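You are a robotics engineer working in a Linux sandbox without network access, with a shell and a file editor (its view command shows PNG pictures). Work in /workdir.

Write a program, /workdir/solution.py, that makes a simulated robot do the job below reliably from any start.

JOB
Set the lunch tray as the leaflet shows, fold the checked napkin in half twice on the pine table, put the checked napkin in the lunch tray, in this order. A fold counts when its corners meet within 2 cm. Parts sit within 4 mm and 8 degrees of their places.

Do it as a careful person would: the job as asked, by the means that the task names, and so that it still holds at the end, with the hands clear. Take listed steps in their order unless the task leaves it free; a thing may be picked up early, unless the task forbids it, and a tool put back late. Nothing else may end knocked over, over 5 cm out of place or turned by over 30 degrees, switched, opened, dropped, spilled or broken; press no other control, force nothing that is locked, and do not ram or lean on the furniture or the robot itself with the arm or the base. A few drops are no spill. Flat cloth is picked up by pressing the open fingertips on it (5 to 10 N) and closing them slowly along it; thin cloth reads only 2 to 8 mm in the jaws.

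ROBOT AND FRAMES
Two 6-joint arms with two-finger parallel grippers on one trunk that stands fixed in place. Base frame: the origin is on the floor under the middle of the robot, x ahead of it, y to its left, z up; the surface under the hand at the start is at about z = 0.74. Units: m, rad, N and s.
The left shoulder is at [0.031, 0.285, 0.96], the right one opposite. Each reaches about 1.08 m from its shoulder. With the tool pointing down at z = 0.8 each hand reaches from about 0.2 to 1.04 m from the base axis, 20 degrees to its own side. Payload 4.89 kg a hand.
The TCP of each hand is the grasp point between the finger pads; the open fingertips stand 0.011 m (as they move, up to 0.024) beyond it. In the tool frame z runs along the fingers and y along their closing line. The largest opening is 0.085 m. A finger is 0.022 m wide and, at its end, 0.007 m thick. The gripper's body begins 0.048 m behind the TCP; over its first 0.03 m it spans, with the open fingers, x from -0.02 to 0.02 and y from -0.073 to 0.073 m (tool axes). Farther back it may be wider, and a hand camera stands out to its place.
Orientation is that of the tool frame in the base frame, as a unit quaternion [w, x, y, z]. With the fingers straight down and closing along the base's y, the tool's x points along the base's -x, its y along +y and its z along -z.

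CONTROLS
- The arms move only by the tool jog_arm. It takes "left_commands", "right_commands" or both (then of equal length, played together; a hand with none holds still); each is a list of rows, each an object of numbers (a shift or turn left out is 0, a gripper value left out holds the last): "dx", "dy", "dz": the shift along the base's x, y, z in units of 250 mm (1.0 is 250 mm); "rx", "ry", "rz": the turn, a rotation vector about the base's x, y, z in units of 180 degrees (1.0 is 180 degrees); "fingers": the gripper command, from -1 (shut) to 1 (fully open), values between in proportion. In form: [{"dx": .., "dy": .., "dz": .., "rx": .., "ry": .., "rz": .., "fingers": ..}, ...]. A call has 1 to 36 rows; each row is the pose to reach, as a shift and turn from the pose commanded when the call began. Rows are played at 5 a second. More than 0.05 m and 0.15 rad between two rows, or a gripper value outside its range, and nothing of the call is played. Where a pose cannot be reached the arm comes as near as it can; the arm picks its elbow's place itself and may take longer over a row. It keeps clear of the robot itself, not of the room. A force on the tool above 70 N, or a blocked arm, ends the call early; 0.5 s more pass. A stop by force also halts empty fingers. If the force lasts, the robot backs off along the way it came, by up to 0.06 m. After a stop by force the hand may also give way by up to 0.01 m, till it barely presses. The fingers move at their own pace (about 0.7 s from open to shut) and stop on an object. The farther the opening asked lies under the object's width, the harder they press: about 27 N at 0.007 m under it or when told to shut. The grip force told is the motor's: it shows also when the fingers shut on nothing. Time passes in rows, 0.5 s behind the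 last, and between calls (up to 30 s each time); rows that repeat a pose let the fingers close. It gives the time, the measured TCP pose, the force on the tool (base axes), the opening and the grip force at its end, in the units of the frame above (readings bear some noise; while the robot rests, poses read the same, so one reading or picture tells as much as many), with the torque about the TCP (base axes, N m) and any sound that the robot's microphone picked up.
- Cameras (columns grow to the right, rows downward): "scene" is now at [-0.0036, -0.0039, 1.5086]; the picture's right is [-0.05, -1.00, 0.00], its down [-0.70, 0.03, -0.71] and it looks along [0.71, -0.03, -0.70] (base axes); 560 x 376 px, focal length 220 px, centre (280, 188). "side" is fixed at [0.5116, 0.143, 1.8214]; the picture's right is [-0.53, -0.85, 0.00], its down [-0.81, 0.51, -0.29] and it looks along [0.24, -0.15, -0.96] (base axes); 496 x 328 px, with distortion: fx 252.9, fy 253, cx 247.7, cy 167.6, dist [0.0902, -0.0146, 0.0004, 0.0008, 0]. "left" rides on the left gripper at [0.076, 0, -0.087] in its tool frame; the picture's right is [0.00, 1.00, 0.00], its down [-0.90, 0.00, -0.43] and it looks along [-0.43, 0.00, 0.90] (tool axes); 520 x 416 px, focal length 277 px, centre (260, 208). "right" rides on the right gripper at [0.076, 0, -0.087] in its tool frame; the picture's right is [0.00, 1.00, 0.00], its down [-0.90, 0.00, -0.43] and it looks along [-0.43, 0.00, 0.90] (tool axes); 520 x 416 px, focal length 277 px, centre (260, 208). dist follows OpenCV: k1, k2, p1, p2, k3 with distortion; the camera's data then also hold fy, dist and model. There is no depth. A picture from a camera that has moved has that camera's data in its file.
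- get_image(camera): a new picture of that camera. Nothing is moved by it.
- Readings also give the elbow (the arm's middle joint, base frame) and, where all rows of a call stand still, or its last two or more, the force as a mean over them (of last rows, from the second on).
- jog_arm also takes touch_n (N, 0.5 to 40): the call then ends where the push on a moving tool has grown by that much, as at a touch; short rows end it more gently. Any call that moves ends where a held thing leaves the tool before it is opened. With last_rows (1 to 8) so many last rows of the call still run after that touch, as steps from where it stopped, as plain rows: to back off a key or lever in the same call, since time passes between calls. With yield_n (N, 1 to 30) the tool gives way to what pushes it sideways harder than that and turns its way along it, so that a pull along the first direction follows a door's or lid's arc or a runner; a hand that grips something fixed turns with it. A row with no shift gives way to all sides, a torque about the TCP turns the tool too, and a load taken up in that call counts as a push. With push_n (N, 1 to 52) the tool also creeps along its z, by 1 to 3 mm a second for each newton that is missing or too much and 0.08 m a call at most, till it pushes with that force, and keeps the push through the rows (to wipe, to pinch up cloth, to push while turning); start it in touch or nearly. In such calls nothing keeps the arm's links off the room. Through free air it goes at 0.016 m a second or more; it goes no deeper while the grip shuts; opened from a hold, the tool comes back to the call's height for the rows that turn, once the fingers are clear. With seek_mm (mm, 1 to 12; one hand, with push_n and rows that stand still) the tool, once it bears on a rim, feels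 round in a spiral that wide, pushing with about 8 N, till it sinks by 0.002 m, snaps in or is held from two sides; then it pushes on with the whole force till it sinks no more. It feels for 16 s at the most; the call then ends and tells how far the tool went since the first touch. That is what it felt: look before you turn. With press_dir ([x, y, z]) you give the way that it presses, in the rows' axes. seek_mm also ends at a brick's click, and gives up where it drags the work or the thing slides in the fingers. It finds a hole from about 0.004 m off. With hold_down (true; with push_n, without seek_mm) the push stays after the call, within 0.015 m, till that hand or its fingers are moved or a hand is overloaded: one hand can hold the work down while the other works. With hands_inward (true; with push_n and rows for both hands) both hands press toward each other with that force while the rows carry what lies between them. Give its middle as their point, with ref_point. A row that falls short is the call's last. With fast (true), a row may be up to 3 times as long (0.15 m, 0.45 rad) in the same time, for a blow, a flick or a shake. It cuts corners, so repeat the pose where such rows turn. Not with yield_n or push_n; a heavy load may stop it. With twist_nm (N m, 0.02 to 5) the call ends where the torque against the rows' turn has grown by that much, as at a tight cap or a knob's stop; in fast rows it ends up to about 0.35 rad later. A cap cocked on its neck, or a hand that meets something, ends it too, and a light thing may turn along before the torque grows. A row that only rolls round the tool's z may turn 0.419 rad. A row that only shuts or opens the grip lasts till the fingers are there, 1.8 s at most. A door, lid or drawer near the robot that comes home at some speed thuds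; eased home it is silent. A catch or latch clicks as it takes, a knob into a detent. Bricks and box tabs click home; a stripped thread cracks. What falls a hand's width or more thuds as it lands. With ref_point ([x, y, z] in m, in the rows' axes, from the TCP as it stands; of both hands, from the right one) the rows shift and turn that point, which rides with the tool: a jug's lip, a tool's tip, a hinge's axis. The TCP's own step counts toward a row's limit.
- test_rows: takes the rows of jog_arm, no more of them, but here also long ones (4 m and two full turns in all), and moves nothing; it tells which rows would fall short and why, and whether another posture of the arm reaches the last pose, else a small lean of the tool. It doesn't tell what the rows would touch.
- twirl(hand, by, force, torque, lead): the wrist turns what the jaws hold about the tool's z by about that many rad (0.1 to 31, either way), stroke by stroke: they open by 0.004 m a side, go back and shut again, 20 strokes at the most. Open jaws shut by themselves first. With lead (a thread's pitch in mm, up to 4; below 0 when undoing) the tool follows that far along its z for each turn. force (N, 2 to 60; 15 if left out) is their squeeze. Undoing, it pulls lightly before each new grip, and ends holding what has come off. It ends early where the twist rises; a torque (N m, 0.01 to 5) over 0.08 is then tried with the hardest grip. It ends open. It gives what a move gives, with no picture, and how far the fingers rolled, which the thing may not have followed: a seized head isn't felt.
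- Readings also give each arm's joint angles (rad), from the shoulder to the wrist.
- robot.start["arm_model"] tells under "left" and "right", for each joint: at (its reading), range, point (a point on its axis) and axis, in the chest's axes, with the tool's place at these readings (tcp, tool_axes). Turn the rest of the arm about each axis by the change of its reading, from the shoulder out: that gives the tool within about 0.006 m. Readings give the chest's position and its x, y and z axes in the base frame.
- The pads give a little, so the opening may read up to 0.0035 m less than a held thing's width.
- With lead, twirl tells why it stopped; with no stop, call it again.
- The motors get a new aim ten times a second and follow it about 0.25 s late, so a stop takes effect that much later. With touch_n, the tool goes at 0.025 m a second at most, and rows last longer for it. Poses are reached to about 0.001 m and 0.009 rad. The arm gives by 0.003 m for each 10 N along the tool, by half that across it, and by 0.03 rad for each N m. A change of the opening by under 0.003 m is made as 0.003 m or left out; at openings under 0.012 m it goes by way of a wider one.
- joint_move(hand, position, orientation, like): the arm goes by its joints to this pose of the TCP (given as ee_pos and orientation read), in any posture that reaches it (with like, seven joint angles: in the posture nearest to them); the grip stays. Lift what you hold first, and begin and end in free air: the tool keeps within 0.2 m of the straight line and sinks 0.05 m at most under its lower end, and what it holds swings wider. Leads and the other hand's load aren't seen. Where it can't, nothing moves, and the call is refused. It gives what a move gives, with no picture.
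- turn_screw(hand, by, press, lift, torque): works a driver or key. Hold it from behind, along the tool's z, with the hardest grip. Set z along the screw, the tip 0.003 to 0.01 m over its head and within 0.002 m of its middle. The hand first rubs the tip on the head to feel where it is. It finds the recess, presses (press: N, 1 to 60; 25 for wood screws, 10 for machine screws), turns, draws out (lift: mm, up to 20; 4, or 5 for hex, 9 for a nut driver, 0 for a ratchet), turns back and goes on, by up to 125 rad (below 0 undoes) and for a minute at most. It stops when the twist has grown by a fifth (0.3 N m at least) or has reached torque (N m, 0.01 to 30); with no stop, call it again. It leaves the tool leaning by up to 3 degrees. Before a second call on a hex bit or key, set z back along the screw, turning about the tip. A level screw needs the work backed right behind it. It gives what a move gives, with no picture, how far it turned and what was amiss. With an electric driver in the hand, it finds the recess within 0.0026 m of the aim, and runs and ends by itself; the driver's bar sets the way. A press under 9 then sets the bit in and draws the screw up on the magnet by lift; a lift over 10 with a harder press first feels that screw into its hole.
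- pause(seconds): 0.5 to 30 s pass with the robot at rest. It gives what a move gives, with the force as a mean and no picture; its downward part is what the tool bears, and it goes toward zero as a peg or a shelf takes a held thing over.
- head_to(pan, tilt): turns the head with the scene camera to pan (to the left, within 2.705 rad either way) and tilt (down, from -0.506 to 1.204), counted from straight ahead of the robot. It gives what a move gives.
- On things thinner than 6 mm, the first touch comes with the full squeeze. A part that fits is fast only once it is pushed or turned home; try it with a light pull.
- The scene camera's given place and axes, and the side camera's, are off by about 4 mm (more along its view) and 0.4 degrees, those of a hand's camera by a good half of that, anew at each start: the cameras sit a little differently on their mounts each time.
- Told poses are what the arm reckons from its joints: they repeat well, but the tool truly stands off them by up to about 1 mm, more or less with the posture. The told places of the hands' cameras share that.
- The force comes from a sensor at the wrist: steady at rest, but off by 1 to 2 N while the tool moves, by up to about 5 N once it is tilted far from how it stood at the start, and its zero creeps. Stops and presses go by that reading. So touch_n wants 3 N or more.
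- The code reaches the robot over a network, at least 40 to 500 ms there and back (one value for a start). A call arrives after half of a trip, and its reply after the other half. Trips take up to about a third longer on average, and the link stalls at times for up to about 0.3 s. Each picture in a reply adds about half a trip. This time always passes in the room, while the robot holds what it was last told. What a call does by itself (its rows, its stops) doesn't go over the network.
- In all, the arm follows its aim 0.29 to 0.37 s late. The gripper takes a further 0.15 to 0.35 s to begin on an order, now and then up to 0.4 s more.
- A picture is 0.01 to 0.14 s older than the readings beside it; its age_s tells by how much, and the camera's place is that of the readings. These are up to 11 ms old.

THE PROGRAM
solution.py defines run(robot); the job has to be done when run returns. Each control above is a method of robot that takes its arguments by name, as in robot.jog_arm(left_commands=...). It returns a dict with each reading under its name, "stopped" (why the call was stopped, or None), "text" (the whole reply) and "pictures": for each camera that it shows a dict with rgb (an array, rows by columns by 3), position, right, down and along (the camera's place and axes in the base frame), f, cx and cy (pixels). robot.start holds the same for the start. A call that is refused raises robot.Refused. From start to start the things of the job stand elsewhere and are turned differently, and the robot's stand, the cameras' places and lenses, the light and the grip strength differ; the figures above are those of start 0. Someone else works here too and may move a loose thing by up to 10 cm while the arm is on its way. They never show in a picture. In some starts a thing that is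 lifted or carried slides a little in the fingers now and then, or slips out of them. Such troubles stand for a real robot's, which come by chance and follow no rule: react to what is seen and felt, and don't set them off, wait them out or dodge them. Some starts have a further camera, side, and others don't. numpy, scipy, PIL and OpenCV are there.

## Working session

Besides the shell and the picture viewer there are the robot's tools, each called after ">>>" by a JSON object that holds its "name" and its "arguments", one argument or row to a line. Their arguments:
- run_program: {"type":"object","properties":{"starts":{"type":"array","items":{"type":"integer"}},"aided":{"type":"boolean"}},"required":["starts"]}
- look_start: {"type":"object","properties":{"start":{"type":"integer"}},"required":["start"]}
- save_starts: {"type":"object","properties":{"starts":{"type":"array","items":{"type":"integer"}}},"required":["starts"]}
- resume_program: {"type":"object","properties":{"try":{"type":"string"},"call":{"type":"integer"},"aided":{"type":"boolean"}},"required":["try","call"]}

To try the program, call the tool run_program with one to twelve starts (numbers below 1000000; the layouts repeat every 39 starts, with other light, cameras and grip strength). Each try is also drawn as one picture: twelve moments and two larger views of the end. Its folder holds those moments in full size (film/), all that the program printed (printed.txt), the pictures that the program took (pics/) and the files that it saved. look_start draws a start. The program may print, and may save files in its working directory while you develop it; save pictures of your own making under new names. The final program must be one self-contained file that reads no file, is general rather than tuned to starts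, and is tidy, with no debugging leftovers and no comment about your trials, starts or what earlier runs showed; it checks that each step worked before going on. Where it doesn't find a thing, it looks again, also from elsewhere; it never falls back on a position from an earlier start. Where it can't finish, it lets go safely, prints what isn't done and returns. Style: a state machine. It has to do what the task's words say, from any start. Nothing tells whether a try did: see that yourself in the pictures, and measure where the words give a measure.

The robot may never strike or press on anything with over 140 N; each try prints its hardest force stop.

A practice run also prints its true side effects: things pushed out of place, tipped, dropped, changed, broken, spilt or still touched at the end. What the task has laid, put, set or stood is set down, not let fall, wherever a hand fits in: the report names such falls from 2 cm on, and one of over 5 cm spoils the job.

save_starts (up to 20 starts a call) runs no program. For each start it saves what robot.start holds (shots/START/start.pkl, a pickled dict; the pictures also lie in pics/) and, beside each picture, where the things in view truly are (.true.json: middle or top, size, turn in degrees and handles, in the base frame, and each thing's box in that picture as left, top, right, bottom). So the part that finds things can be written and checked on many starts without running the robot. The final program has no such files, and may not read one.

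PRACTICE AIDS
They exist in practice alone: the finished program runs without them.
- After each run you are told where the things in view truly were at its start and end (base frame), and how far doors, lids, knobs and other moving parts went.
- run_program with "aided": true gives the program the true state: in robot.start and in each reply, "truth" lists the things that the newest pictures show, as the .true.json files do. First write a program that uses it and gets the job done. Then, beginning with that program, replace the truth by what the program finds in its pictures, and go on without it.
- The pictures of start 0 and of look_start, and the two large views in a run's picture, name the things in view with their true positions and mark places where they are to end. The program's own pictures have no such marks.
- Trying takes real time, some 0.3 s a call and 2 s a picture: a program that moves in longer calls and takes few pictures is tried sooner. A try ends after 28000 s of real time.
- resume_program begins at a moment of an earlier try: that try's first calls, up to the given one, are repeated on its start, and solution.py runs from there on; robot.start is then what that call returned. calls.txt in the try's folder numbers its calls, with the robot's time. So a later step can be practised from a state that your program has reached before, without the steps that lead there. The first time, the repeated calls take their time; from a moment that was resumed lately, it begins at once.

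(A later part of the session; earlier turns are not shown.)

>>> {"name": "run_program", "arguments": {
  "starts": [0,1,6,8],
  "aided": true
}}

```text
start 0: the program ran to its end; ended at 221 s after 104 calls; force stops 0; side effects: none; picture: runs/046_start0/film.png
truly, at the start (base frame, m): olive jar middle [0.708, -0.302, 0.766], turned -108.0 degrees; tiramisu jar middle [0.801, -0.424, 0.771], turned -95.0 degrees; small glass middle [0.858, -0.503, 0.777], turned -84.0 degrees; lemonade bottle middle [0.932, -0.455, 0.809], turned 72.0 degrees; salt cellar middle [0.689, -0.113, 0.768], turned 22.0 degrees; pepper pot middle [0.69, -0.42, 0.768], turned -117.0 degrees; checked napkin middle [0.838, 0.133, 0.74], its own corners [[0.683, 0.311, 0.741], [0.663, -0.012, 0.741], [0.985, -0.039, 0.741], [1.005, 0.284, 0.741]], 100% lying open; pine table top [0.992, -0.02, 0.74], turned -90.0 degrees; lunch tray top [0.863, -0.223, 0.746], turned -90.0 degrees; lunch tray middle [0.894, -0.245, 0.754], turned -90.0 degrees
truly, at the end (base frame, m): olive jar middle [0.998, -0.151, 0.772], turned 143.0 degrees; tiramisu jar middle [0.999, -0.212, 0.777], turned 2.0 degrees; small glass middle [0.763, -0.42, 0.766], turned 166.0 degrees; lemonade bottle middle [0.932, -0.455, 0.809], turned 73.0 degrees; salt cellar middle [0.689, -0.113, 0.768], turned 22.0 degrees; pepper pot middle [0.69, -0.42, 0.768], turned -117.0 degrees; checked napkin middle [0.838, 0.133, 0.74], its own corners [[0.683, 0.311, 0.741], [0.663, -0.012, 0.741], [0.985, -0.039, 0.741], [1.005, 0.284, 0.741]], 100% lying open; pine table top [0.992, -0.02, 0.74], turned -90.0 degrees; lunch tray top [0.863, -0.223, 0.746], turned -90.0 degrees

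start 1: the program ran to its end; ended at 260 s after 117 calls; force stops 0; side effects: none; picture: runs/046_start1/film.png
truly, at the start (base frame, m): olive jar middle [0.554, -0.02, 0.766], turned -29.0 degrees; tiramisu jar middle [0.531, 0.063, 0.771], turned 170.0 degrees; small glass middle [0.855, -0.295, 0.777], turned 55.0 degrees; lemonade bottle middle [0.617, -0.249, 0.809], turned 132.0 degrees; salt cellar middle [0.57, -0.083, 0.768], turned 156.0 degrees; pepper pot middle [0.534, -0.156, 0.768], turned 136.0 degrees; checked napkin middle [0.714, 0.37, 0.74], its own corners [[0.578, 0.563, 0.741], [0.525, 0.244, 0.741], [0.843, 0.185, 0.741], [0.895, 0.504, 0.741]], 100% lying open; pine table top [0.842, 0.18, 0.74], turned -90.0 degrees; lunch tray top [0.713, -0.023, 0.746], turned -90.0 degrees; lunch tray middle [0.744, -0.045, 0.754], turned -90.0 degrees
truly, at the end (base frame, m): olive jar middle [0.848, 0.048, 0.772], turned -62.0 degrees; tiramisu jar middle [0.847, -0.012, 0.777], turned 91.0 degrees; small glass middle [0.834, -0.249, 0.766], turned 180.0 degrees; lemonade bottle middle [0.617, -0.249, 0.809], turned 132.0 degrees; salt cellar middle [0.57, -0.083, 0.768], turned 156.0 degrees; pepper pot middle [0.534, -0.156, 0.768], turned 136.0 degrees; checked napkin middle [0.714, 0.37, 0.74], its own corners [[0.578, 0.563, 0.741], [0.525, 0.244, 0.741], [0.843, 0.185, 0.741], [0.895, 0.504, 0.741]], 100% lying open; pine table top [0.842, 0.18, 0.74], turned -90.0 degrees; lunch tray top [0.712, -0.023, 0.746], turned -90.0 degrees; lunch tray middle [0.743, -0.045, 0.754], turned -90.0 degrees; leaflet middle [1.001, 0.078, 0.873], turned -92.0 degrees

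start 6: the program ran to its end; ended at 170 s after 80 calls; force stops 1, the hardest at 382 N; side effects: lunch dessert is still touched; pressed on lunch table with the arm or base; picture: runs/046_start6/film.png
truly, at the start (base frame, m): olive jar middle [0.689, -0.285, 0.766], turned -69.0 degrees; tiramisu jar middle [0.698, -0.13, 0.771], turned -162.0 degrees; small glass middle [0.704, -0.372, 0.777], turned -97.0 degrees; lemonade bottle middle [1.004, -0.46, 0.809], turned 180.0 degrees; salt cellar middle [0.878, -0.46, 0.768], turned 176.0 degrees; pepper pot middle [0.69, -0.464, 0.768], turned -78.0 degrees; checked napkin middle [0.842, 0.132, 0.74], its own corners [[0.652, 0.272, 0.741], [0.701, -0.047, 0.741], [1.021, -0.005, 0.741], [0.972, 0.315, 0.741]], 100% lying open; pine table top [0.992, -0.02, 0.74], turned -90.0 degrees; lunch tray top [0.863, -0.223, 0.746], turned -90.0 degrees; lunch tray middle [0.894, -0.245, 0.754], turned -90.0 degrees
truly, at the end (base frame, m): olive jar middle [1.215, -0.233, 0.772], turned -109.0 degrees; tiramisu jar middle [0.715, -0.327, 0.771], turned 12.0 degrees; small glass middle [0.704, -0.377, 0.777], turned -98.0 degrees; lemonade bottle middle [1.004, -0.46, 0.809], turned 180.0 degrees; salt cellar middle [0.878, -0.46, 0.768], turned 176.0 degrees; pepper pot middle [0.69, -0.464, 0.768], turned -78.0 degrees; checked napkin middle [0.842, 0.132, 0.74], its own corners [[0.652, 0.272, 0.741], [0.701, -0.047, 0.741], [1.021, -0.005, 0.741], [0.972, 0.315, 0.741]], 100% lying open; pine table top [0.992, -0.02, 0.74], turned -90.0 degrees; lunch tray top [1.066, -0.27, 0.746], turned -104.0 degrees; lunch tray middle [1.091, -0.298, 0.754], turned -104.0 degrees

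start 8: the program ran to its end; ended at 282 s after 155 calls; force stops 2, the hardest at 237 N; side effects: none; picture: runs/046_start8/film.png
truly, at the start (base frame, m): olive jar middle [0.845, -0.286, 0.766], turned 148.0 degrees; tiramisu jar middle [0.658, -0.001, 0.771], turned -97.0 degrees; small glass middle [0.692, -0.254, 0.777], turned 95.0 degrees; lemonade bottle middle [0.729, -0.342, 0.809], turned -99.0 degrees; salt cellar middle [0.943, -0.252, 0.768], turned -84.0 degrees; pepper pot middle [0.605, -0.19, 0.768], turned 132.0 degrees; checked napkin middle [0.783, 0.3, 0.74], its own corners [[0.617, 0.468, 0.741], [0.617, 0.145, 0.741], [0.939, 0.139, 0.741], [0.939, 0.462, 0.741]], 100% lying open; pine table top [0.942, 0.18, 0.74], turned -90.0 degrees; lunch tray top [0.813, -0.023, 0.746], turned -90.0 degrees; lunch tray middle [0.844, -0.045, 0.754], turned -90.0 degrees
truly, at the end (base frame, m): olive jar middle [0.949, 0.048, 0.772], turned 146.0 degrees; tiramisu jar middle [0.949, -0.012, 0.777], turned -52.0 degrees; small glass middle [0.809, -0.251, 0.766], turned -180.0 degrees; lemonade bottle middle [0.729, -0.342, 0.809], turned -99.0 degrees; salt cellar middle [0.943, -0.252, 0.768], turned -84.0 degrees; pepper pot middle [0.605, -0.19, 0.768], turned 132.0 degrees; checked napkin middle [0.783, 0.3, 0.74], its own corners [[0.617, 0.468, 0.741], [0.617, 0.145, 0.741], [0.939, 0.139, 0.741], [0.939, 0.462, 0.741]], 100% lying open; pine table top [0.942, 0.18, 0.74], turned -90.0 degrees; lunch tray top [0.813, -0.023, 0.746], turned -90.0 degrees; lunch tray middle [0.844, -0.045, 0.754], turned -90.0 degrees
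```

```bash
cd /workdir && python3 dev/rel.py 046; grep -E "LANDED|Stopped|CRASH|Error|SHORT" runs/046_*/log.txt | cut -c5-330; awk '/DROPPED/{f=1} f' runs/046_start6/log.txt | cut -c1-210 | head -110
```

```text
046_0   PFRPsc PFPsc PF
      !! Stopped: the small glass was not found.  Not done: stand the small glass in its pocket; stand the lemonade bottle in its pocket; stand the salt cellar in its pocket; stan
046_1   PFPsc PFRPFPsc PFRF
      !! Stopped: the small glass was not found.  Not done: stand the small glass in its pocket; stand the lemonade bottle in its pocket; stand the salt cellar in its pocket; stan
046_6   PFPsc PFRPF
      !!   #65 t128 r36   g0.0499  STOP stopped in row 2 (right hand): the force on the tool passed its limit at 382 N (the readin
      !!   #67 t136 r36   g0.0568  STOP stopped in row 2 (right hand): the arm was blocked (forearm on something outside); the com
      !!   #69 t145 r36   g0.0853  STOP stopped in row 2 (right hand): the arm was blocked (forearm on something outside); the com
      !! Stopped: the tiramisu jar was not found.  Not done: stand the tiramisu jar in its pocket; stand the small glass in its pocket; stand the lemonade bottle in its pocket; st
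046_8   PFPsc PFRPFPFPFPFPFPsc PF
      !!   #60 t120 r36   g0.0695  STOP stopped in row 10 (right hand): the arm was blocked (arm near the robot's body); the comma
      !!   #67 t125 r36   g0.0851  STOP stopped in row 1 (right hand): the arm was blocked (arm near the robot's body); the comman
      !!   #69 t128 r36   g0.0692  STOP stopped in row 2 (right hand): the arm was blocked (arm near the robot's body); the comman
      !!   #100 t163 r36   g0.0752  STOP stopped in row 2 (right hand): the force on the tool passed its limit at 102 N (the readin
      !!   #102 t165 r36   g0.0813  STOP stopped in row 2 (right hand): the force on the tool passed its limit at 237 N (the readin
      !! Stopped: the small glass was not found.  Not done: stand the small glass in its pocket; stand the lemonade bottle in its pocket; stand the salt cellar in its pocket; stan
/046_start0/log.txt:LANDED olive jar [0.699, -0.278, 0.761] 90 -90.0 [-0.1946 -0.0335]
/046_start0/log.txt:LANDED tiramisu jar [0.858, -0.366, 0.799] 0 -54.0 [-0.035  -0.1211]
/046_start0/log.txt:LANDED small glass [0.799, -0.429, 0.766] 90 166.0 [-0.0941 -0.185 ]
/046_start0/log.txt:Stopped: the small glass was not found.  Not done: stand the small glass in its pocket; stand the lemonade bottle in its pocket; stand the salt cellar in its pocket; stand the pepper pot in its pocket; fold the napkin twice; put the napkin in the tray.
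/046_start1/log.txt:LANDED olive jar [0.61, -0.011, 0.79] 0 -60.0 [-0.1339  0.0341]
/046_start1/log.txt:LANDED tiramisu jar [0.545, 0.032, 0.764] 90 90.0 [-0.1996  0.0761]
/046_start1/log.txt:   SHORT ('right', array([-0.001 ,  0.0001,  0.0161, -0.0113, -0.0022,  0.0136])) ["right hand out of reach, approached as far as the arm can: row 3 (row 3: the arm would meet the robot's body; short by 0.016 m and 0.0 rad)"]
/046_start1/log.txt:   SHORT ('right', array([ 0.0001,  0.0001,  0.0278,  0.0039, -0.0003, -0.0025])) ["right hand out of reach, approached as far as the arm can: row 3 (row 3: the arm would meet the robot's body; short by 0.005 m and 0.0 rad)"]
/046_start1/log.txt:LANDED small glass [0.834, -0.249, 0.766] 90 180.0 [ 0.0903 -0.2039]
/046_start1/log.txt:Stopped: the small glass was not found.  Not done: stand the small glass in its pocket; stand the lemonade bottle in its pocket; stand the salt cellar in its pocket; stand the pepper pot in its pocket; fold the napkin twice; put the napkin in the tray.
/046_start6/log.txt:LANDED olive jar [0.76, -0.253, 0.79] 0 -112.0 [-0.1342 -0.0083]
/046_start6/log.txt:LANDED tiramisu jar [0.693, -0.153, 0.764] 90 -90.0 [-0.2005  0.0906]
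/046_start6/log.txt:   SHORT ('right', array([-0.0034,  0.0067,  0.0845,  5.107 ,  0.6488,  0.0029])) ["right hand out of reach, approached as far as the arm can: row 7 (row 7: the arm would meet the robot's body; short by 0.0 m and 0.122 rad)"]
/046_start6/log.txt:   SHORT ('right', array([-0.0036,  0.006 ,  0.1313,  5.0994,  0.6498,  0.0034])) ["right hand out of reach, approached as far as the arm can: row 1 (row 1: the arm would meet the robot's body; short by 0.002 m and 0.122 rad)"]
/046_start6/log.txt:   SHORT ('right', array([-0.0003, -0.0003, -0.0564, -0.0007, -0.0006, -0.0007])) ["right hand out of reach, approached as far as the arm can: row 2 (row 2: the arm would meet the robot's body; short by 0.016 m and 0.0 rad)"]
/046_start6/log.txt:   SHORT ('right', array([ 0.3669, -0.3387, -0.1945,  2.7421, -0.1818,  1.4567])) ['right hand out of reach, approached as far as the arm can: row 1 (row 1: joint 3, 5 at its end (1 is at the shoulder); short by 0.03 m and 0.0 rad)']
/046_start6/log.txt:   SHORT ('right', array([ 0.1912, -0.2051, -0.1945,  2.9963, -0.1805,  1.4563])) ['right hand out of reach, approached as far as the arm can: row 1 (row 1: joint 3, 5 at its end (1 is at the shoulder); short by 0.03 m and 0.0 rad)']
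/046_start6/log.txt:   SHORT ('right', array([ 0.4441,  0.1548, -0.195 ,  3.6723, -0.1778,  1.4558])) ['right hand out of reach, approached as far as the arm can: row 1 (row 1: joint 3, 5 at its end (1 is at the shoulder); short by 0.03 m and 0.0 rad)']
/046_start6/log.txt:   SHORT ('right', array([ 0.3033, -0.5151, -0.1946,  2.5765, -0.1805,  1.4563])) ['right hand out of reach, approached as far as the arm can: row 1 (row 1: joint 3, 5 at its end (1 is at the shoulder); short by 0.03 m and 0.0 rad)']
/046_start6/log.txt:Stopped: the tiramisu jar was not found.  Not done: stand the tiramisu jar in its pocket; stand the small glass in its pocket; stand the lemonade bottle in its pocket; stand the salt cellar in its pocket; stand the pepper pot in its pocket; fold the napkin twice; put the napkin in the tray.
/046_start6/log.txt:   SHORT ('right', array([-0.0004,  0.    , -0.1261,  0.    ,  0.    ,  0.    ])) ['right hand out of reach, approached as far as the arm can: row 1 (row 1: joint 3, 5 at its end (1 is at the shoulder); short by 0.018 m and 0.0 rad)']
/046_start8/log.txt:LANDED olive jar [0.867, -0.166, 0.794] 0 133.0 [ 0.0228 -0.1205]
/046_start8/log.txt:LANDED tiramisu jar [0.755, -0.011, 0.77] 90 -90.0 [-0.0884  0.0334]
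/046_start8/log.txt:   SHORT ('right', array([-0.0224, -0.0135,  0.1289,  5.2192,  0.736 ,  0.0089])) ["right hand out of reach, approached as far as the arm can: row 2 (row 2: the arm would meet the robot's body; short by 0.003 m and 0.157 rad)"]
/046_start8/log.txt:   SHORT ('right', array([ 0.    ,  0.    , -0.0789,  0.002 , -0.0027, -0.002 ])) ["right hand out of reach, approached as far as the arm can: row 1 (row 1: the arm would meet the robot's body; short by 0.019 m and 0.0 rad)"]
/046_start8/log.txt:   SHORT ('right', array([ 0.0576,  0.0024, -0.103 ,  5.0916,  0.7333,  0.0069])) ["right hand out of reach, approached as far as the arm can: row 2 (row 2: the arm would meet the robot's body; short by 0.003 m and 0.122 rad)"]
/046_start8/log.txt:   SHORT ('right', array([-0.0231, -0.014 ,  0.1315,  5.2235,  0.7333,  0.0069])) ["right hand out of reach, approached as far as the arm can: row 1 (row 1: the arm would meet the robot's body; short by 0.002 m and 0.122 rad)"]
/046_start8/log.txt:   SHORT ('right', array([-0.0003, -0.0003, -0.0648, -0.    ,  0.    ,  0.    ])) ["right hand out of reach, approached as far as the arm can: row 1 (row 1: the arm would meet the robot's body; short by 0.005 m and 0.0 rad)"]
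/046_start8/log.txt:   SHORT ('right', array([ 0.0564,  0.0015, -0.0881,  5.0917,  0.7333,  0.0069])) ["right hand out of reach, approached as far as the arm can: row 1 (row 1: the arm would meet the robot's body; short by 0.002 m and 0.122 rad)"]
/046_start8/log.txt:   SHORT ('right', array([0.0383, 0.0299, 0.0084, 5.1354, 0.8308, 0.0069])) ["right hand out of reach, approached as far as the arm can: row 1 (row 1: the arm would meet the robot's body; short by 0.001 m and 0.122 rad)"]
/046_start8/log.txt:   SHORT ('right', array([-0.033 , -0.019 ,  0.0996,  5.2161,  0.7328,  0.0065])) ["right hand out of reach, approached as far as the arm can: row 2 (row 2: the arm would meet the robot's body; short by 0.001 m and 0.122 rad)"]
/046_start8/log.txt:   SHORT ('right', array([-0.0317, -0.0209,  0.1467,  5.2161,  0.7328,  0.0065])) ["right hand out of reach, approached as far as the arm can: row 1 (row 1: the arm would meet the robot's body; short by 0.003 m and 0.122 rad)"]
/046_start8/log.txt:   SHORT ('right', array([ 0.0002,  0.0001, -0.0452,  0.    ,  0.    ,  0.    ])) ["right hand out of reach, approached as far as the arm can: row 2 (row 2: the arm would meet the robot's body; short by 0.005 m and 0.0 rad)"]
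/046_start8/log.txt:   SHORT ('right', array([ 0.05  , -0.0047, -0.0543,  5.0966,  0.729 , -0.0174])) ["right hand out of reach, approached as far as the arm can: row 1 (row 1: the arm would meet the robot's body; short by 0.002 m and 0.122 rad)", 'chest axes: [[1.0, 0.0, -0.0001], [0.0, 1.0, -0.0001], [0.0001, 0.0001, 1.0]]
/046_start8/log.txt:   SHORT ('right', array([ 0.0177,  0.1911, -0.0546,  5.4283,  0.7381,  0.0107])) ["right hand out of reach, approached as far as the arm can: row 1 (row 1: the arm would meet the robot's body; short by 0.004 m and 0.122 rad)"]
/046_start8/log.txt:   SHORT ('right', array([-0.1903,  0.3476, -0.0537,  5.6677,  0.7306,  0.0003])) ["right hand out of reach, approached as far as the arm can: row 2 (row 2: the arm would meet the robot's body; short by 0.008 m and 0.122 rad)"]
/046_start8/log.txt:   SHORT ('right', array([ 0.0236,  0.0165,  0.0433,  5.1379,  0.8275, -0.0106])) ["right hand out of reach, approached as far as the arm can: row 1 (row 1: the arm would meet the robot's body; short by 0.001 m and 0.122 rad)"]
/046_start8/log.txt:   SHORT ('right', array([-0.0413, -0.0258,  0.1347,  5.2147,  0.7329,  0.0052])) ["right hand out of reach, approached as far as the arm can: row 1 (row 1: the arm would meet the robot's body; short by 0.002 m and 0.122 rad)"]
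/046_start8/log.txt:   SHORT ('right', array([-0.0398, -0.0275,  0.1817,  5.2147,  0.7329,  0.0052])) ["right hand out of reach, approached as far as the arm can: row 1 (row 1: the arm would meet the robot's body; short by 0.003 m and 0.122 rad)"]
/046_start8/log.txt:   SHORT ('right', array([ 0.    ,  0.0001, -0.0728, -0.0042, -0.0003,  0.0028])) ["right hand out of reach, approached as far as the arm can: row 1 (row 1: the arm would meet the robot's body; short by 0.012 m and 0.0 rad)"]
/046_start8/log.txt:   SHORT ('right', array([ 0.0441, -0.0119, -0.0447,  5.1038,  0.7194, -0.0299])) ["right hand out of reach, approached as far as the arm can: row 1 (row 1: the arm would meet the robot's body; short by 0.002 m and 0.122 rad)"]
/046_start8/log.txt:   SHORT ('right', array([ 0.0271,  0.0161,  0.0512,  5.1461,  0.8186, -0.0361])) ["right hand out of reach, approached as far as the arm can: row 1 (row 1: the arm would meet the robot's body; short by 0.001 m and 0.122 rad)"]
/046_start8/log.txt:   SHORT ('right', array([ 0.0958,  0.1805, -0.1042,  4.092 ,  0.775 ,  0.2017])) ['right hand out of reach, approached as far as the arm can: row 8 (row 8: joint 3 at its end (1 is at the shoulder); short by 0.002 m and 0.087 rad)']
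/046_start8/log.txt:LANDED small glass [0.809, -0.251, 0.766] 90 -180.0 [-0.0341 -0.2061]
/046_start8/log.txt:Stopped: the small glass was not found.  Not done: stand the small glass in its pocket; stand the lemonade bottle in its pocket; stand the salt cellar in its pocket; stand the pepper pot in its pocket; fold the napkin twice; put the napkin in the tray.
DROPPED olive jar [-0.1374 -0.0116]
  #19 t42 r5 [0.7563, -0.2566, 0.8844] F[-0.4, 0.2, -0.2] g0.0487  
  #20 picture right
LANDED olive jar [0.76, -0.253, 0.79] 0 -112.0 [-0.1342 -0.0083]
STATE FIND_PART olive jar
  #21 t44 r6 [0.6668, -0.2652, 1.0289] F[-0.4, 0.9, 0.3] g0.0847  
  #22 picture right
    search_part [ 0.76  -0.254  0.764]
  #23 t46 r4 [0.6809, -0.2747, 0.9317] F[-0.4, 0.2, 0.5] g0.0847  
  #24 picture right
    search_fallen None
STATE PICK_PART olive jar
  #25 t49 r5 [0.7538, -0.2555, 0.8554] F[-0.7, 0.7, 0.6] g0.0629  
  #26 picture right
    search_part [ 0.759 -0.252  0.764]
    measure_part [ 0.7595 -0.2526  0.764 ] 0.0001 0.8056
  #27 t52 r7 [0.7542, -0.2536, 0.8158] F[-0.5, 0.4, 0.9] g0.0629 {'touch_n': 6} 
  #28 picture right
    measure_part [ 0.7594 -0.2529  0.764 ] -0.0000 0.7361
  #29 t54 r3 [0.7542, -0.2536, 0.816] F[-0.1, 0.3, 0.9] g0.0409  
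STATE SEAT_PART olive jar
  #30 t57 r12 [0.9408, -0.1687, 0.8342] F[-0.5, 0.9, -0.2] g0.0409  
  #31 picture right
    measure_part [ 0.9457 -0.1661  0.7825] 0.0000 0.4583
    held_foot [ 0.9455 -0.1661  0.7825]
    fitted Tray([ 0.8934 -0.2439] -0.0016) 0.9719
  #32 t59 r5 [0.992, -0.1527, 0.8342] F[-1.3, 0.3, -0.8] g0.0409  
  #33 picture right
    measure_part [ 0.9973 -0.1499  0.7822] 0.0004 0.4028
    held_foot [ 0.9967 -0.1501  0.7822]
  #34 t61 r3 [0.9934, -0.1519, 0.8307] F[-0.7, 0.5, -0.3] g0.0409  
  #35 t66 r24 [0.9931, -0.1523, 0.7982] F[-0.6, 0.3, 1.0] g0.0409 {'touch_n': 4} STOP stopped in row 23 (right hand): the force on the tool changed by as much as was asked; the
  #36 t68 r3 [0.9931, -0.1523, 0.7982] F[-0.8, 0.6, 0.7] g0.0505  
  #37 t69 r4 [0.993, -0.1523, 0.8387] F[-0.6, 0.4, 0.2] g0.0505  
STATE CHECK_PART olive jar
  #38 picture right
    measure_part [ 0.9983 -0.1502  0.746 ] 0.0002 0.8889
    in_pocket True
STATE NEXT_PART olive jar
STATE PICK_PART tiramisu jar
  #39 t73 r15 [0.6936, -0.1319, 0.8409] F[-0.7, 0.7, 0.7] g0.0693  
  #40 picture right
    search_part [ 0.6985 -0.1295  0.74  ]
    measure_part [ 0.6981 -0.1289  0.74  ] -0.0002 0.9861
  #41 t76 r8 [0.6936, -0.131, 0.7939] F[-0.7, 0.8, 0.3] g0.0693 {'touch_n': 6} 
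  #42 picture right
    measure_part [ 0.6982 -0.1287  0.74  ] -0.0001 0.9167
  #43 t79 r3 [0.6936, -0.131, 0.794] F[-0.7, 1.0, 0.5] g0.0467  
  #44 t81 r9 [0.7431, -0.1545, 0.8366] F[-0.7, 0.0, -1.1] g0.0467  
  #45 t83 r3 [0.7429, -0.1544, 0.8368] F[-1.1, 0.5, 1.1] g0.0551  
DROPPED tiramisu jar [-0.151   0.0892]
  #46 t85 r5 [0.7428, -0.1547, 0.8871] F[-0.3, 0.0, -0.2] g0.0551  
  #47 picture right
LANDED tiramisu jar [0.693, -0.153, 0.764] 90 -90.0 [-0.2005  0.0906]
STATE FIND_PART tiramisu jar
  #48 t87 r6 [0.6552, -0.1675, 1.0288] F[-0.6, 0.0, -0.1] g0.0853  
  #49 picture right
    search_part None
    search_fallen [ 0.6925 -0.1525  0.74  ] 3.1416
  #50 t92 r4 [0.6186, -0.1855, 0.9319] F[-0.6, 0.4, 0.7] g0.0853  
  #51 picture right
    search_fallen [ 0.6925 -0.1525  0.74  ] 3.1416
STATE RAISE_PART tiramisu jar
  #52 t100 r29 [0.6883, -0.1527, 0.8242] F[-0.8, 0.4, 0.7] g0.0673  
  #53 t103 r8 [0.6883, -0.1521, 0.7743] F[-1.0, 0.7, 1.1] g0.0673 {'touch_n': 6} 
  #54 t105 r3 [0.6883, -0.1522, 0.7744] F[-0.9, 0.8, 0.9] g0.0467  
  #55 t113 r36 [0.6837, -0.2373, 0.9104] F[-3.0, 0.5, 0.8] g0.0467  
  #56 t115 r4 [0.6842, -0.2375, 0.7909] F[-3.3, 0.1, 0.4] g0.0467  
  #57 t118 r18 [0.6846, -0.2378, 0.7759] F[-2.2, 0.6, 2.3] g0.0467 {'touch_n': 4} STOP stopped in row 12 (right hand): the force on the tool changed by as much as was asked; the
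  #58 t120 r3 [0.6846, -0.2378, 0.776] F[-2.5, 0.3, 1.8] g0.0560  
  #59 t121 r5 [0.6844, -0.2377, 0.8249] F[-3.0, 0.1, 1.3] g0.0560  
STATE PICK_PART tiramisu jar
  #60 t123 r36 [0.6845, -0.2383, 0.9253] F[-2.6, -0.5, 1.7] g0.0693  
   SHORT ('right', array([-0.0034,  0.0067,  0.0845,  5.107 ,  0.6488,  0.0029])) ["right hand out of reach, approached as far as the arm can: row 7 (row 7: the arm would meet the robot's body; short by 0.0 m a
  #61 picture right
    search_part [ 0.6935 -0.2434  0.74  ]
    measure_part [ 0.6932 -0.2433  0.74  ] 0.0002 0.7222
  #62 t125 r36 [0.6845, -0.2384, 0.9251] F[-2.3, 0.0, 1.6] g0.0693 {'touch_n': 6} 
   SHORT ('right', array([-0.0036,  0.006 ,  0.1313,  5.0994,  0.6498,  0.0034])) ["right hand out of reach, approached as far as the arm can: row 1 (row 1: the arm would meet the robot's body; short by 0.002 m
  #63 picture right
    measure_part [ 0.6933 -0.2432  0.74  ] 0.0002 0.7083
  #64 t126 r5 [0.6842, -0.2387, 0.9487] F[-2.8, -0.1, 1.4] g0.0693  
   SHORT ('right', array([-0.0003, -0.0003, -0.0564, -0.0007, -0.0006, -0.0007])) ["right hand out of reach, approached as far as the arm can: row 2 (row 2: the arm would meet the robot's body; short by 0.016 m
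STATE FIND_PART tiramisu jar
  #65 t128 r36 [0.8089, -0.2799, 0.877] F[72.8, -34.6, -163.7] g0.0499  STOP stopped in row 2 (right hand): the force on the tool passed its limit at 382 N (the readin
  #66 picture right
    search_part None
    search_fallen None
  #67 t136 r36 [0.9151, -0.2789, 0.8935] F[47.3, -32.9, 30.6] g0.0568  STOP stopped in row 2 (right hand): the arm was blocked (forearm on something outside); the com
  #68 picture right
    search_part None
    search_fallen None
  #69 t145 r36 [0.9633, -0.3378, 0.8335] F[2.3, -1.8, 3.0] g0.0853  STOP stopped in row 2 (right hand): the arm was blocked (forearm on something outside); the com
  #70 picture right
    search_part None
    search_fallen None
  #71 t150 r36 [0.9639, -0.3388, 0.8341] F[3.0, -2.0, -3.6] g0.0844  
   SHORT ('right', array([ 0.3669, -0.3387, -0.1945,  2.7421, -0.1818,  1.4567])) ['right hand out of reach, approached as far as the arm can: row 1 (row 1: joint 3, 5 at its end (1 is at the shoulder); short b
  #72 picture right
    search_part None
    search_fallen None
  #73 t155 r36 [0.9639, -0.3388, 0.8341] F[2.5, -2.0, -4.4] g0.0844  
   SHORT ('right', array([ 0.1912, -0.2051, -0.1945,  2.9963, -0.1805,  1.4563])) ['right hand out of reach, approached as far as the arm can: row 1 (row 1: joint 3, 5 at its end (1 is at the shoulder); short b
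  #74 picture right
    search_part None
    search_fallen None
  #75 t160 r36 [0.9642, -0.3388, 0.8336] F[3.1, -1.8, -4.3] g0.0844  
   SHORT ('right', array([ 0.4441,  0.1548, -0.195 ,  3.6723, -0.1778,  1.4558])) ['right hand out of reach, approached as far as the arm can: row 1 (row 1: joint 3, 5 at its end (1 is at the shoulder); short b
  #76 picture right
    search_part None
```

View /workdir/runs/046_start6/film.png

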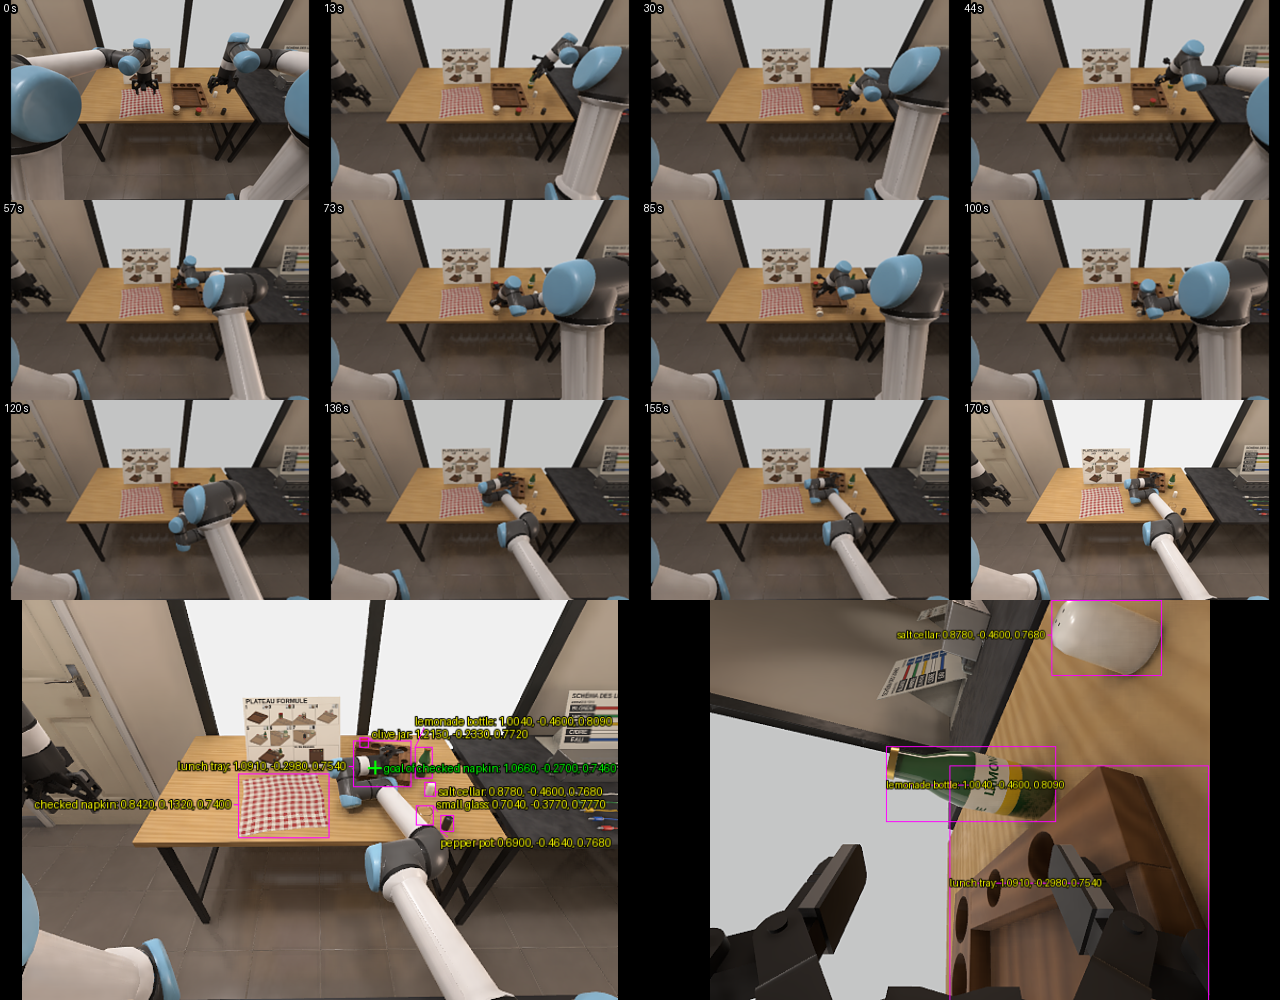

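```bash
cd /workdir && for s in 0 1; do echo == $s; awk '/STATE RAISE_PART/{f=1;n=0} f&&n++<16' runs/046_start$s/log.txt | cut -c1-150; done; echo; for s in 0 1 8; do echo == $s; awk '/LANDED small/{f=1} f' runs/046_start$s/log.txt | grep -vE "picture" | cut -c1-130 | head -24; done; grep -rn "test_rows" dev/*.py | head -5
```

```text
== 0
STATE RAISE_PART olive jar
  #25 t55 r31 [0.6934, -0.2777, 0.8212] F[-0.4, -0.5, 1.2] g0.0613  
  #26 t58 r8 [0.6938, -0.2775, 0.7714] F[0.2, -0.4, 0.4] g0.0613 {'touch_n': 6} 
  #27 t61 r3 [0.6938, -0.2776, 0.7716] F[0.2, -0.5, 3.2] g0.0409  
  #28 t69 r36 [0.6821, -0.5506, 0.9168] F[-0.6, -2.1, 2.1] g0.0409  
  #29 t71 r5 [0.6825, -0.5507, 0.7855] F[-1.0, -2.6, 2.1] g0.0409  
  #30 t74 r18 [0.6826, -0.5511, 0.7716] F[-0.7, -2.3, 2.9] g0.0409 {'touch_n': 4} STOP stopped in row 11 (right hand): the force on the tool changed b
  #31 t75 r3 [0.6826, -0.5511, 0.7716] F[-1.1, -2.5, 2.5] g0.0496  
  #32 t77 r4 [0.6828, -0.5515, 0.8125] F[-0.7, -2.6, 1.9] g0.0496  
STATE PICK_PART olive jar
  #33 t82 r19 [0.6876, -0.5432, 0.8307] F[-0.2, -0.4, 1.0] g0.0627  
  #34 picture right
    search_part [ 0.6925 -0.5442  0.74  ]
    measure_part [ 0.6912 -0.544   0.74  ] -0.0002 0.8472
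  #35 t84 r7 [0.6867, -0.5426, 0.7916] F[-0.2, -0.5, 1.1] g0.0627 {'touch_n': 6} 
  #36 picture right
== 1
STATE RAISE_PART tiramisu jar
  #52 t105 r27 [0.5398, 0.0335, 0.8247] F[-0.7, 1.3, 0.1] g0.0673  
  #53 t108 r8 [0.5396, 0.0333, 0.7743] F[-0.6, 1.3, 0.1] g0.0673 {'touch_n': 6} 
  #54 t111 r3 [0.5396, 0.0332, 0.7744] F[-0.9, 1.2, 0.2] g0.0468  
  #55 t119 r36 [0.5331, -0.3506, 0.9108] F[0.0, 3.0, -2.1] g0.0468  
  #56 t121 r4 [0.533, -0.3509, 0.807] F[-0.3, 3.3, -1.3] g0.0468  
   SHORT ('right', array([-0.001 ,  0.0001,  0.0161, -0.0113, -0.0022,  0.0136])) ["right hand out of reach, approached as far as the arm can: row 3 (
  #57 t122 r18 [0.5331, -0.3508, 0.8068] F[-0.6, 3.2, -1.2] g0.0468 {'touch_n': 4} 
   SHORT ('right', array([ 0.0001,  0.0001,  0.0278,  0.0039, -0.0003, -0.0025])) ["right hand out of reach, approached as far as the arm can: row 3 (
  #58 t124 r3 [0.533, -0.3508, 0.8068] F[-0.4, 3.5, 0.1] g0.0562  
  #59 t126 r5 [0.5331, -0.3509, 0.8557] F[-0.4, 2.7, -0.5] g0.0562  
STATE PICK_PART tiramisu jar
  #60 t130 r15 [0.5381, -0.3452, 0.8405] F[-0.6, 1.6, 0.3] g0.0688  
  #61 picture right
    search_part None
STATE FIND_PART tiramisu jar
STATE RAISE_PART small glass
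  #93 t194 r36 [0.8462, -0.0851, 0.9249] F[-0.3, 0.9, -0.1] g0.0720  
  #94 t196 r4 [0.8457, -0.0847, 0.833] F[-0.2, 0.1, 0.2] g0.0720  
  #95 t199 r8 [0.8468, -0.0848, 0.7855] F[1.8, 0.9, 3.1] g0.0727 {'touch_n': 6} 
  #96 t201 r3 [0.8471, -0.0853, 0.7861] F[3.8, 0.0, 4.1] g0.0698  
  #97 t203 r3 [0.8469, -0.0853, 0.7861] F[0.0, 0.4, -0.1] g0.0724  
  #98 t205 r5 [0.8466, -0.0856, 0.8328] F[0.5, 0.3, -0.6] g0.0724  
STATE FIND_PART small glass
  #99 t213 r36 [0.7686, -0.0992, 1.0174] F[0.3, 0.7, -0.2] g0.0853  
  #100 t215 r5 [0.7593, -0.1002, 1.0288] F[0.0, 0.9, -0.8] g0.0853  
  #101 picture right
    search_part None
    search_fallen None
  #102 t220 r7 [0.5906, -0.2589, 1.0289] F[-0.2, 1.9, -0.1] g0.0853  
  #103 picture right
    search_part None

== 0
LANDED small glass [0.799, -0.429, 0.766] 90 166.0 [-0.0941 -0.185 ]
STATE FIND_PART small glass
  #83 t170 r6 [0.7878, -0.3869, 1.0288] F[-0.1, -1.3, 0.6] g0.0851  
    search_part None
    search_fallen [ 0.7624 -0.4177  0.74  ] 4.4506
  #85 t174 r5 [0.6808, -0.4198, 0.9321] F[-0.1, -0.7, 0.9] g0.0851  
    search_fallen None
  #87 t178 r7 [0.5902, -0.2586, 1.028] F[-0.2, -1.5, 0.6] g0.0851  
    search_part None
    search_fallen [ 0.764 -0.418  0.74 ] 4.3633
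  #89 t183 r7 [0.6824, -0.4203, 0.9317] F[0.1, -0.8, 0.6] g0.0851  
    search_fallen None
  #91 t186 r5 [0.7894, -0.4219, 1.0282] F[-0.4, -0.4, 1.3] g0.0851  
    search_part None
    search_fallen [ 0.762 -0.418  0.74 ] 4.4506
  #93 t191 r5 [0.681, -0.4199, 0.9318] F[-0.3, -0.8, 1.4] g0.0851  
    search_fallen None
  #95 t196 r12 [0.5967, 0.0002, 1.0284] F[0.1, -1.3, 1.2] g0.0851  
    search_part None
    search_fallen None
  #97 t201 r7 [0.7725, -0.1339, 1.0285] F[-0.7, -1.0, 0.8] g0.0851  
    search_part None
    search_fallen None
  #99 t208 r12 [0.5201, -0.4938, 1.0286] F[0.6, -0.3, 0.9] g0.0851  
== 1
LANDED small glass [0.834, -0.249, 0.766] 90 180.0 [ 0.0903 -0.2039]
STATE FIND_PART small glass
  #89 t182 r6 [0.7437, -0.2027, 1.0286] F[0.3, 1.3, -0.5] g0.0853  
    search_part [ 0.828  -0.106   0.7677]
  #91 t185 r4 [0.754, -0.1399, 0.932] F[-0.4, 1.0, -0.2] g0.0853  
    search_fallen [ 0.846 -0.08   0.746] 4.7124
STATE RAISE_PART small glass
  #93 t194 r36 [0.8462, -0.0851, 0.9249] F[-0.3, 0.9, -0.1] g0.0720  
  #94 t196 r4 [0.8457, -0.0847, 0.833] F[-0.2, 0.1, 0.2] g0.0720  
  #95 t199 r8 [0.8468, -0.0848, 0.7855] F[1.8, 0.9, 3.1] g0.0727 {'touch_n': 6} 
  #96 t201 r3 [0.8471, -0.0853, 0.7861] F[3.8, 0.0, 4.1] g0.0698  
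  #97 t203 r3 [0.8469, -0.0853, 0.7861] F[0.0, 0.4, -0.1] g0.0724  
  #98 t205 r5 [0.8466, -0.0856, 0.8328] F[0.5, 0.3, -0.6] g0.0724  
STATE FIND_PART small glass
  #99 t213 r36 [0.7686, -0.0992, 1.0174] F[0.3, 0.7, -0.2] g0.0853  
  #100 t215 r5 [0.7593, -0.1002, 1.0288] F[0.0, 0.9, -0.8] g0.0853  
    search_part None
    search_fallen None
  #102 t220 r7 [0.5906, -0.2589, 1.0289] F[-0.2, 1.9, -0.1] g0.0853  
    search_part None
    search_fallen None
  #104 t225 r8 [0.7894, -0.4223, 1.0288] F[-0.9, 1.5, -0.2] g0.0853  
    search_part None
    search_fallen None
== 8
LANDED small glass [0.809, -0.251, 0.766] 90 -180.0 [-0.0341 -0.2061]
STATE FIND_PART small glass
  #136 t238 r6 [0.7176, -0.202, 1.0286] F[0.0, 0.8, 0.1] g0.0851  
    search_part None
    search_fallen [ 0.8081 -0.2522  0.74  ] 4.6251
  #138 t243 r5 [0.729, -0.2731, 0.9319] F[0.2, 1.4, 0.9] g0.0851  
    search_fallen None
  #140 t245 r6 [0.5908, -0.2588, 1.0279] F[0.1, 1.0, 0.1] g0.0851  
    search_part None
    search_fallen None
  #142 t250 r8 [0.7896, -0.4224, 1.0285] F[-0.4, 0.8, 0.4] g0.0851  
    search_part None
    search_fallen None
  #144 t255 r13 [0.5968, -0.0004, 1.0282] F[-0.2, 0.1, 0.4] g0.0851  
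    search_part None
    search_fallen None
  #146 t261 r7 [0.7722, -0.134, 1.028] F[-0.6, 0.9, 0.4] g0.0851  
    search_part None
    search_fallen [ 0.808 -0.248  0.74 ] 4.7124
  #148 t266 r6 [0.7291, -0.2693, 0.9318] F[-0.2, 1.3, 0.6] g0.0851  
    search_fallen None
  #150 t270 r10 [0.5198, -0.4941, 1.0284] F[0.4, 1.1, -0.2] g0.0851  
    search_part None
    search_fallen None
dev/exp8.py:16:        r=robot.test_rows(left_commands=rows(b,'left',[(c+w*ey,R['left']) for w in ws]),right_commands=rows(b,'right',[(c-w*ey,R['right']) for w in ws]))
```

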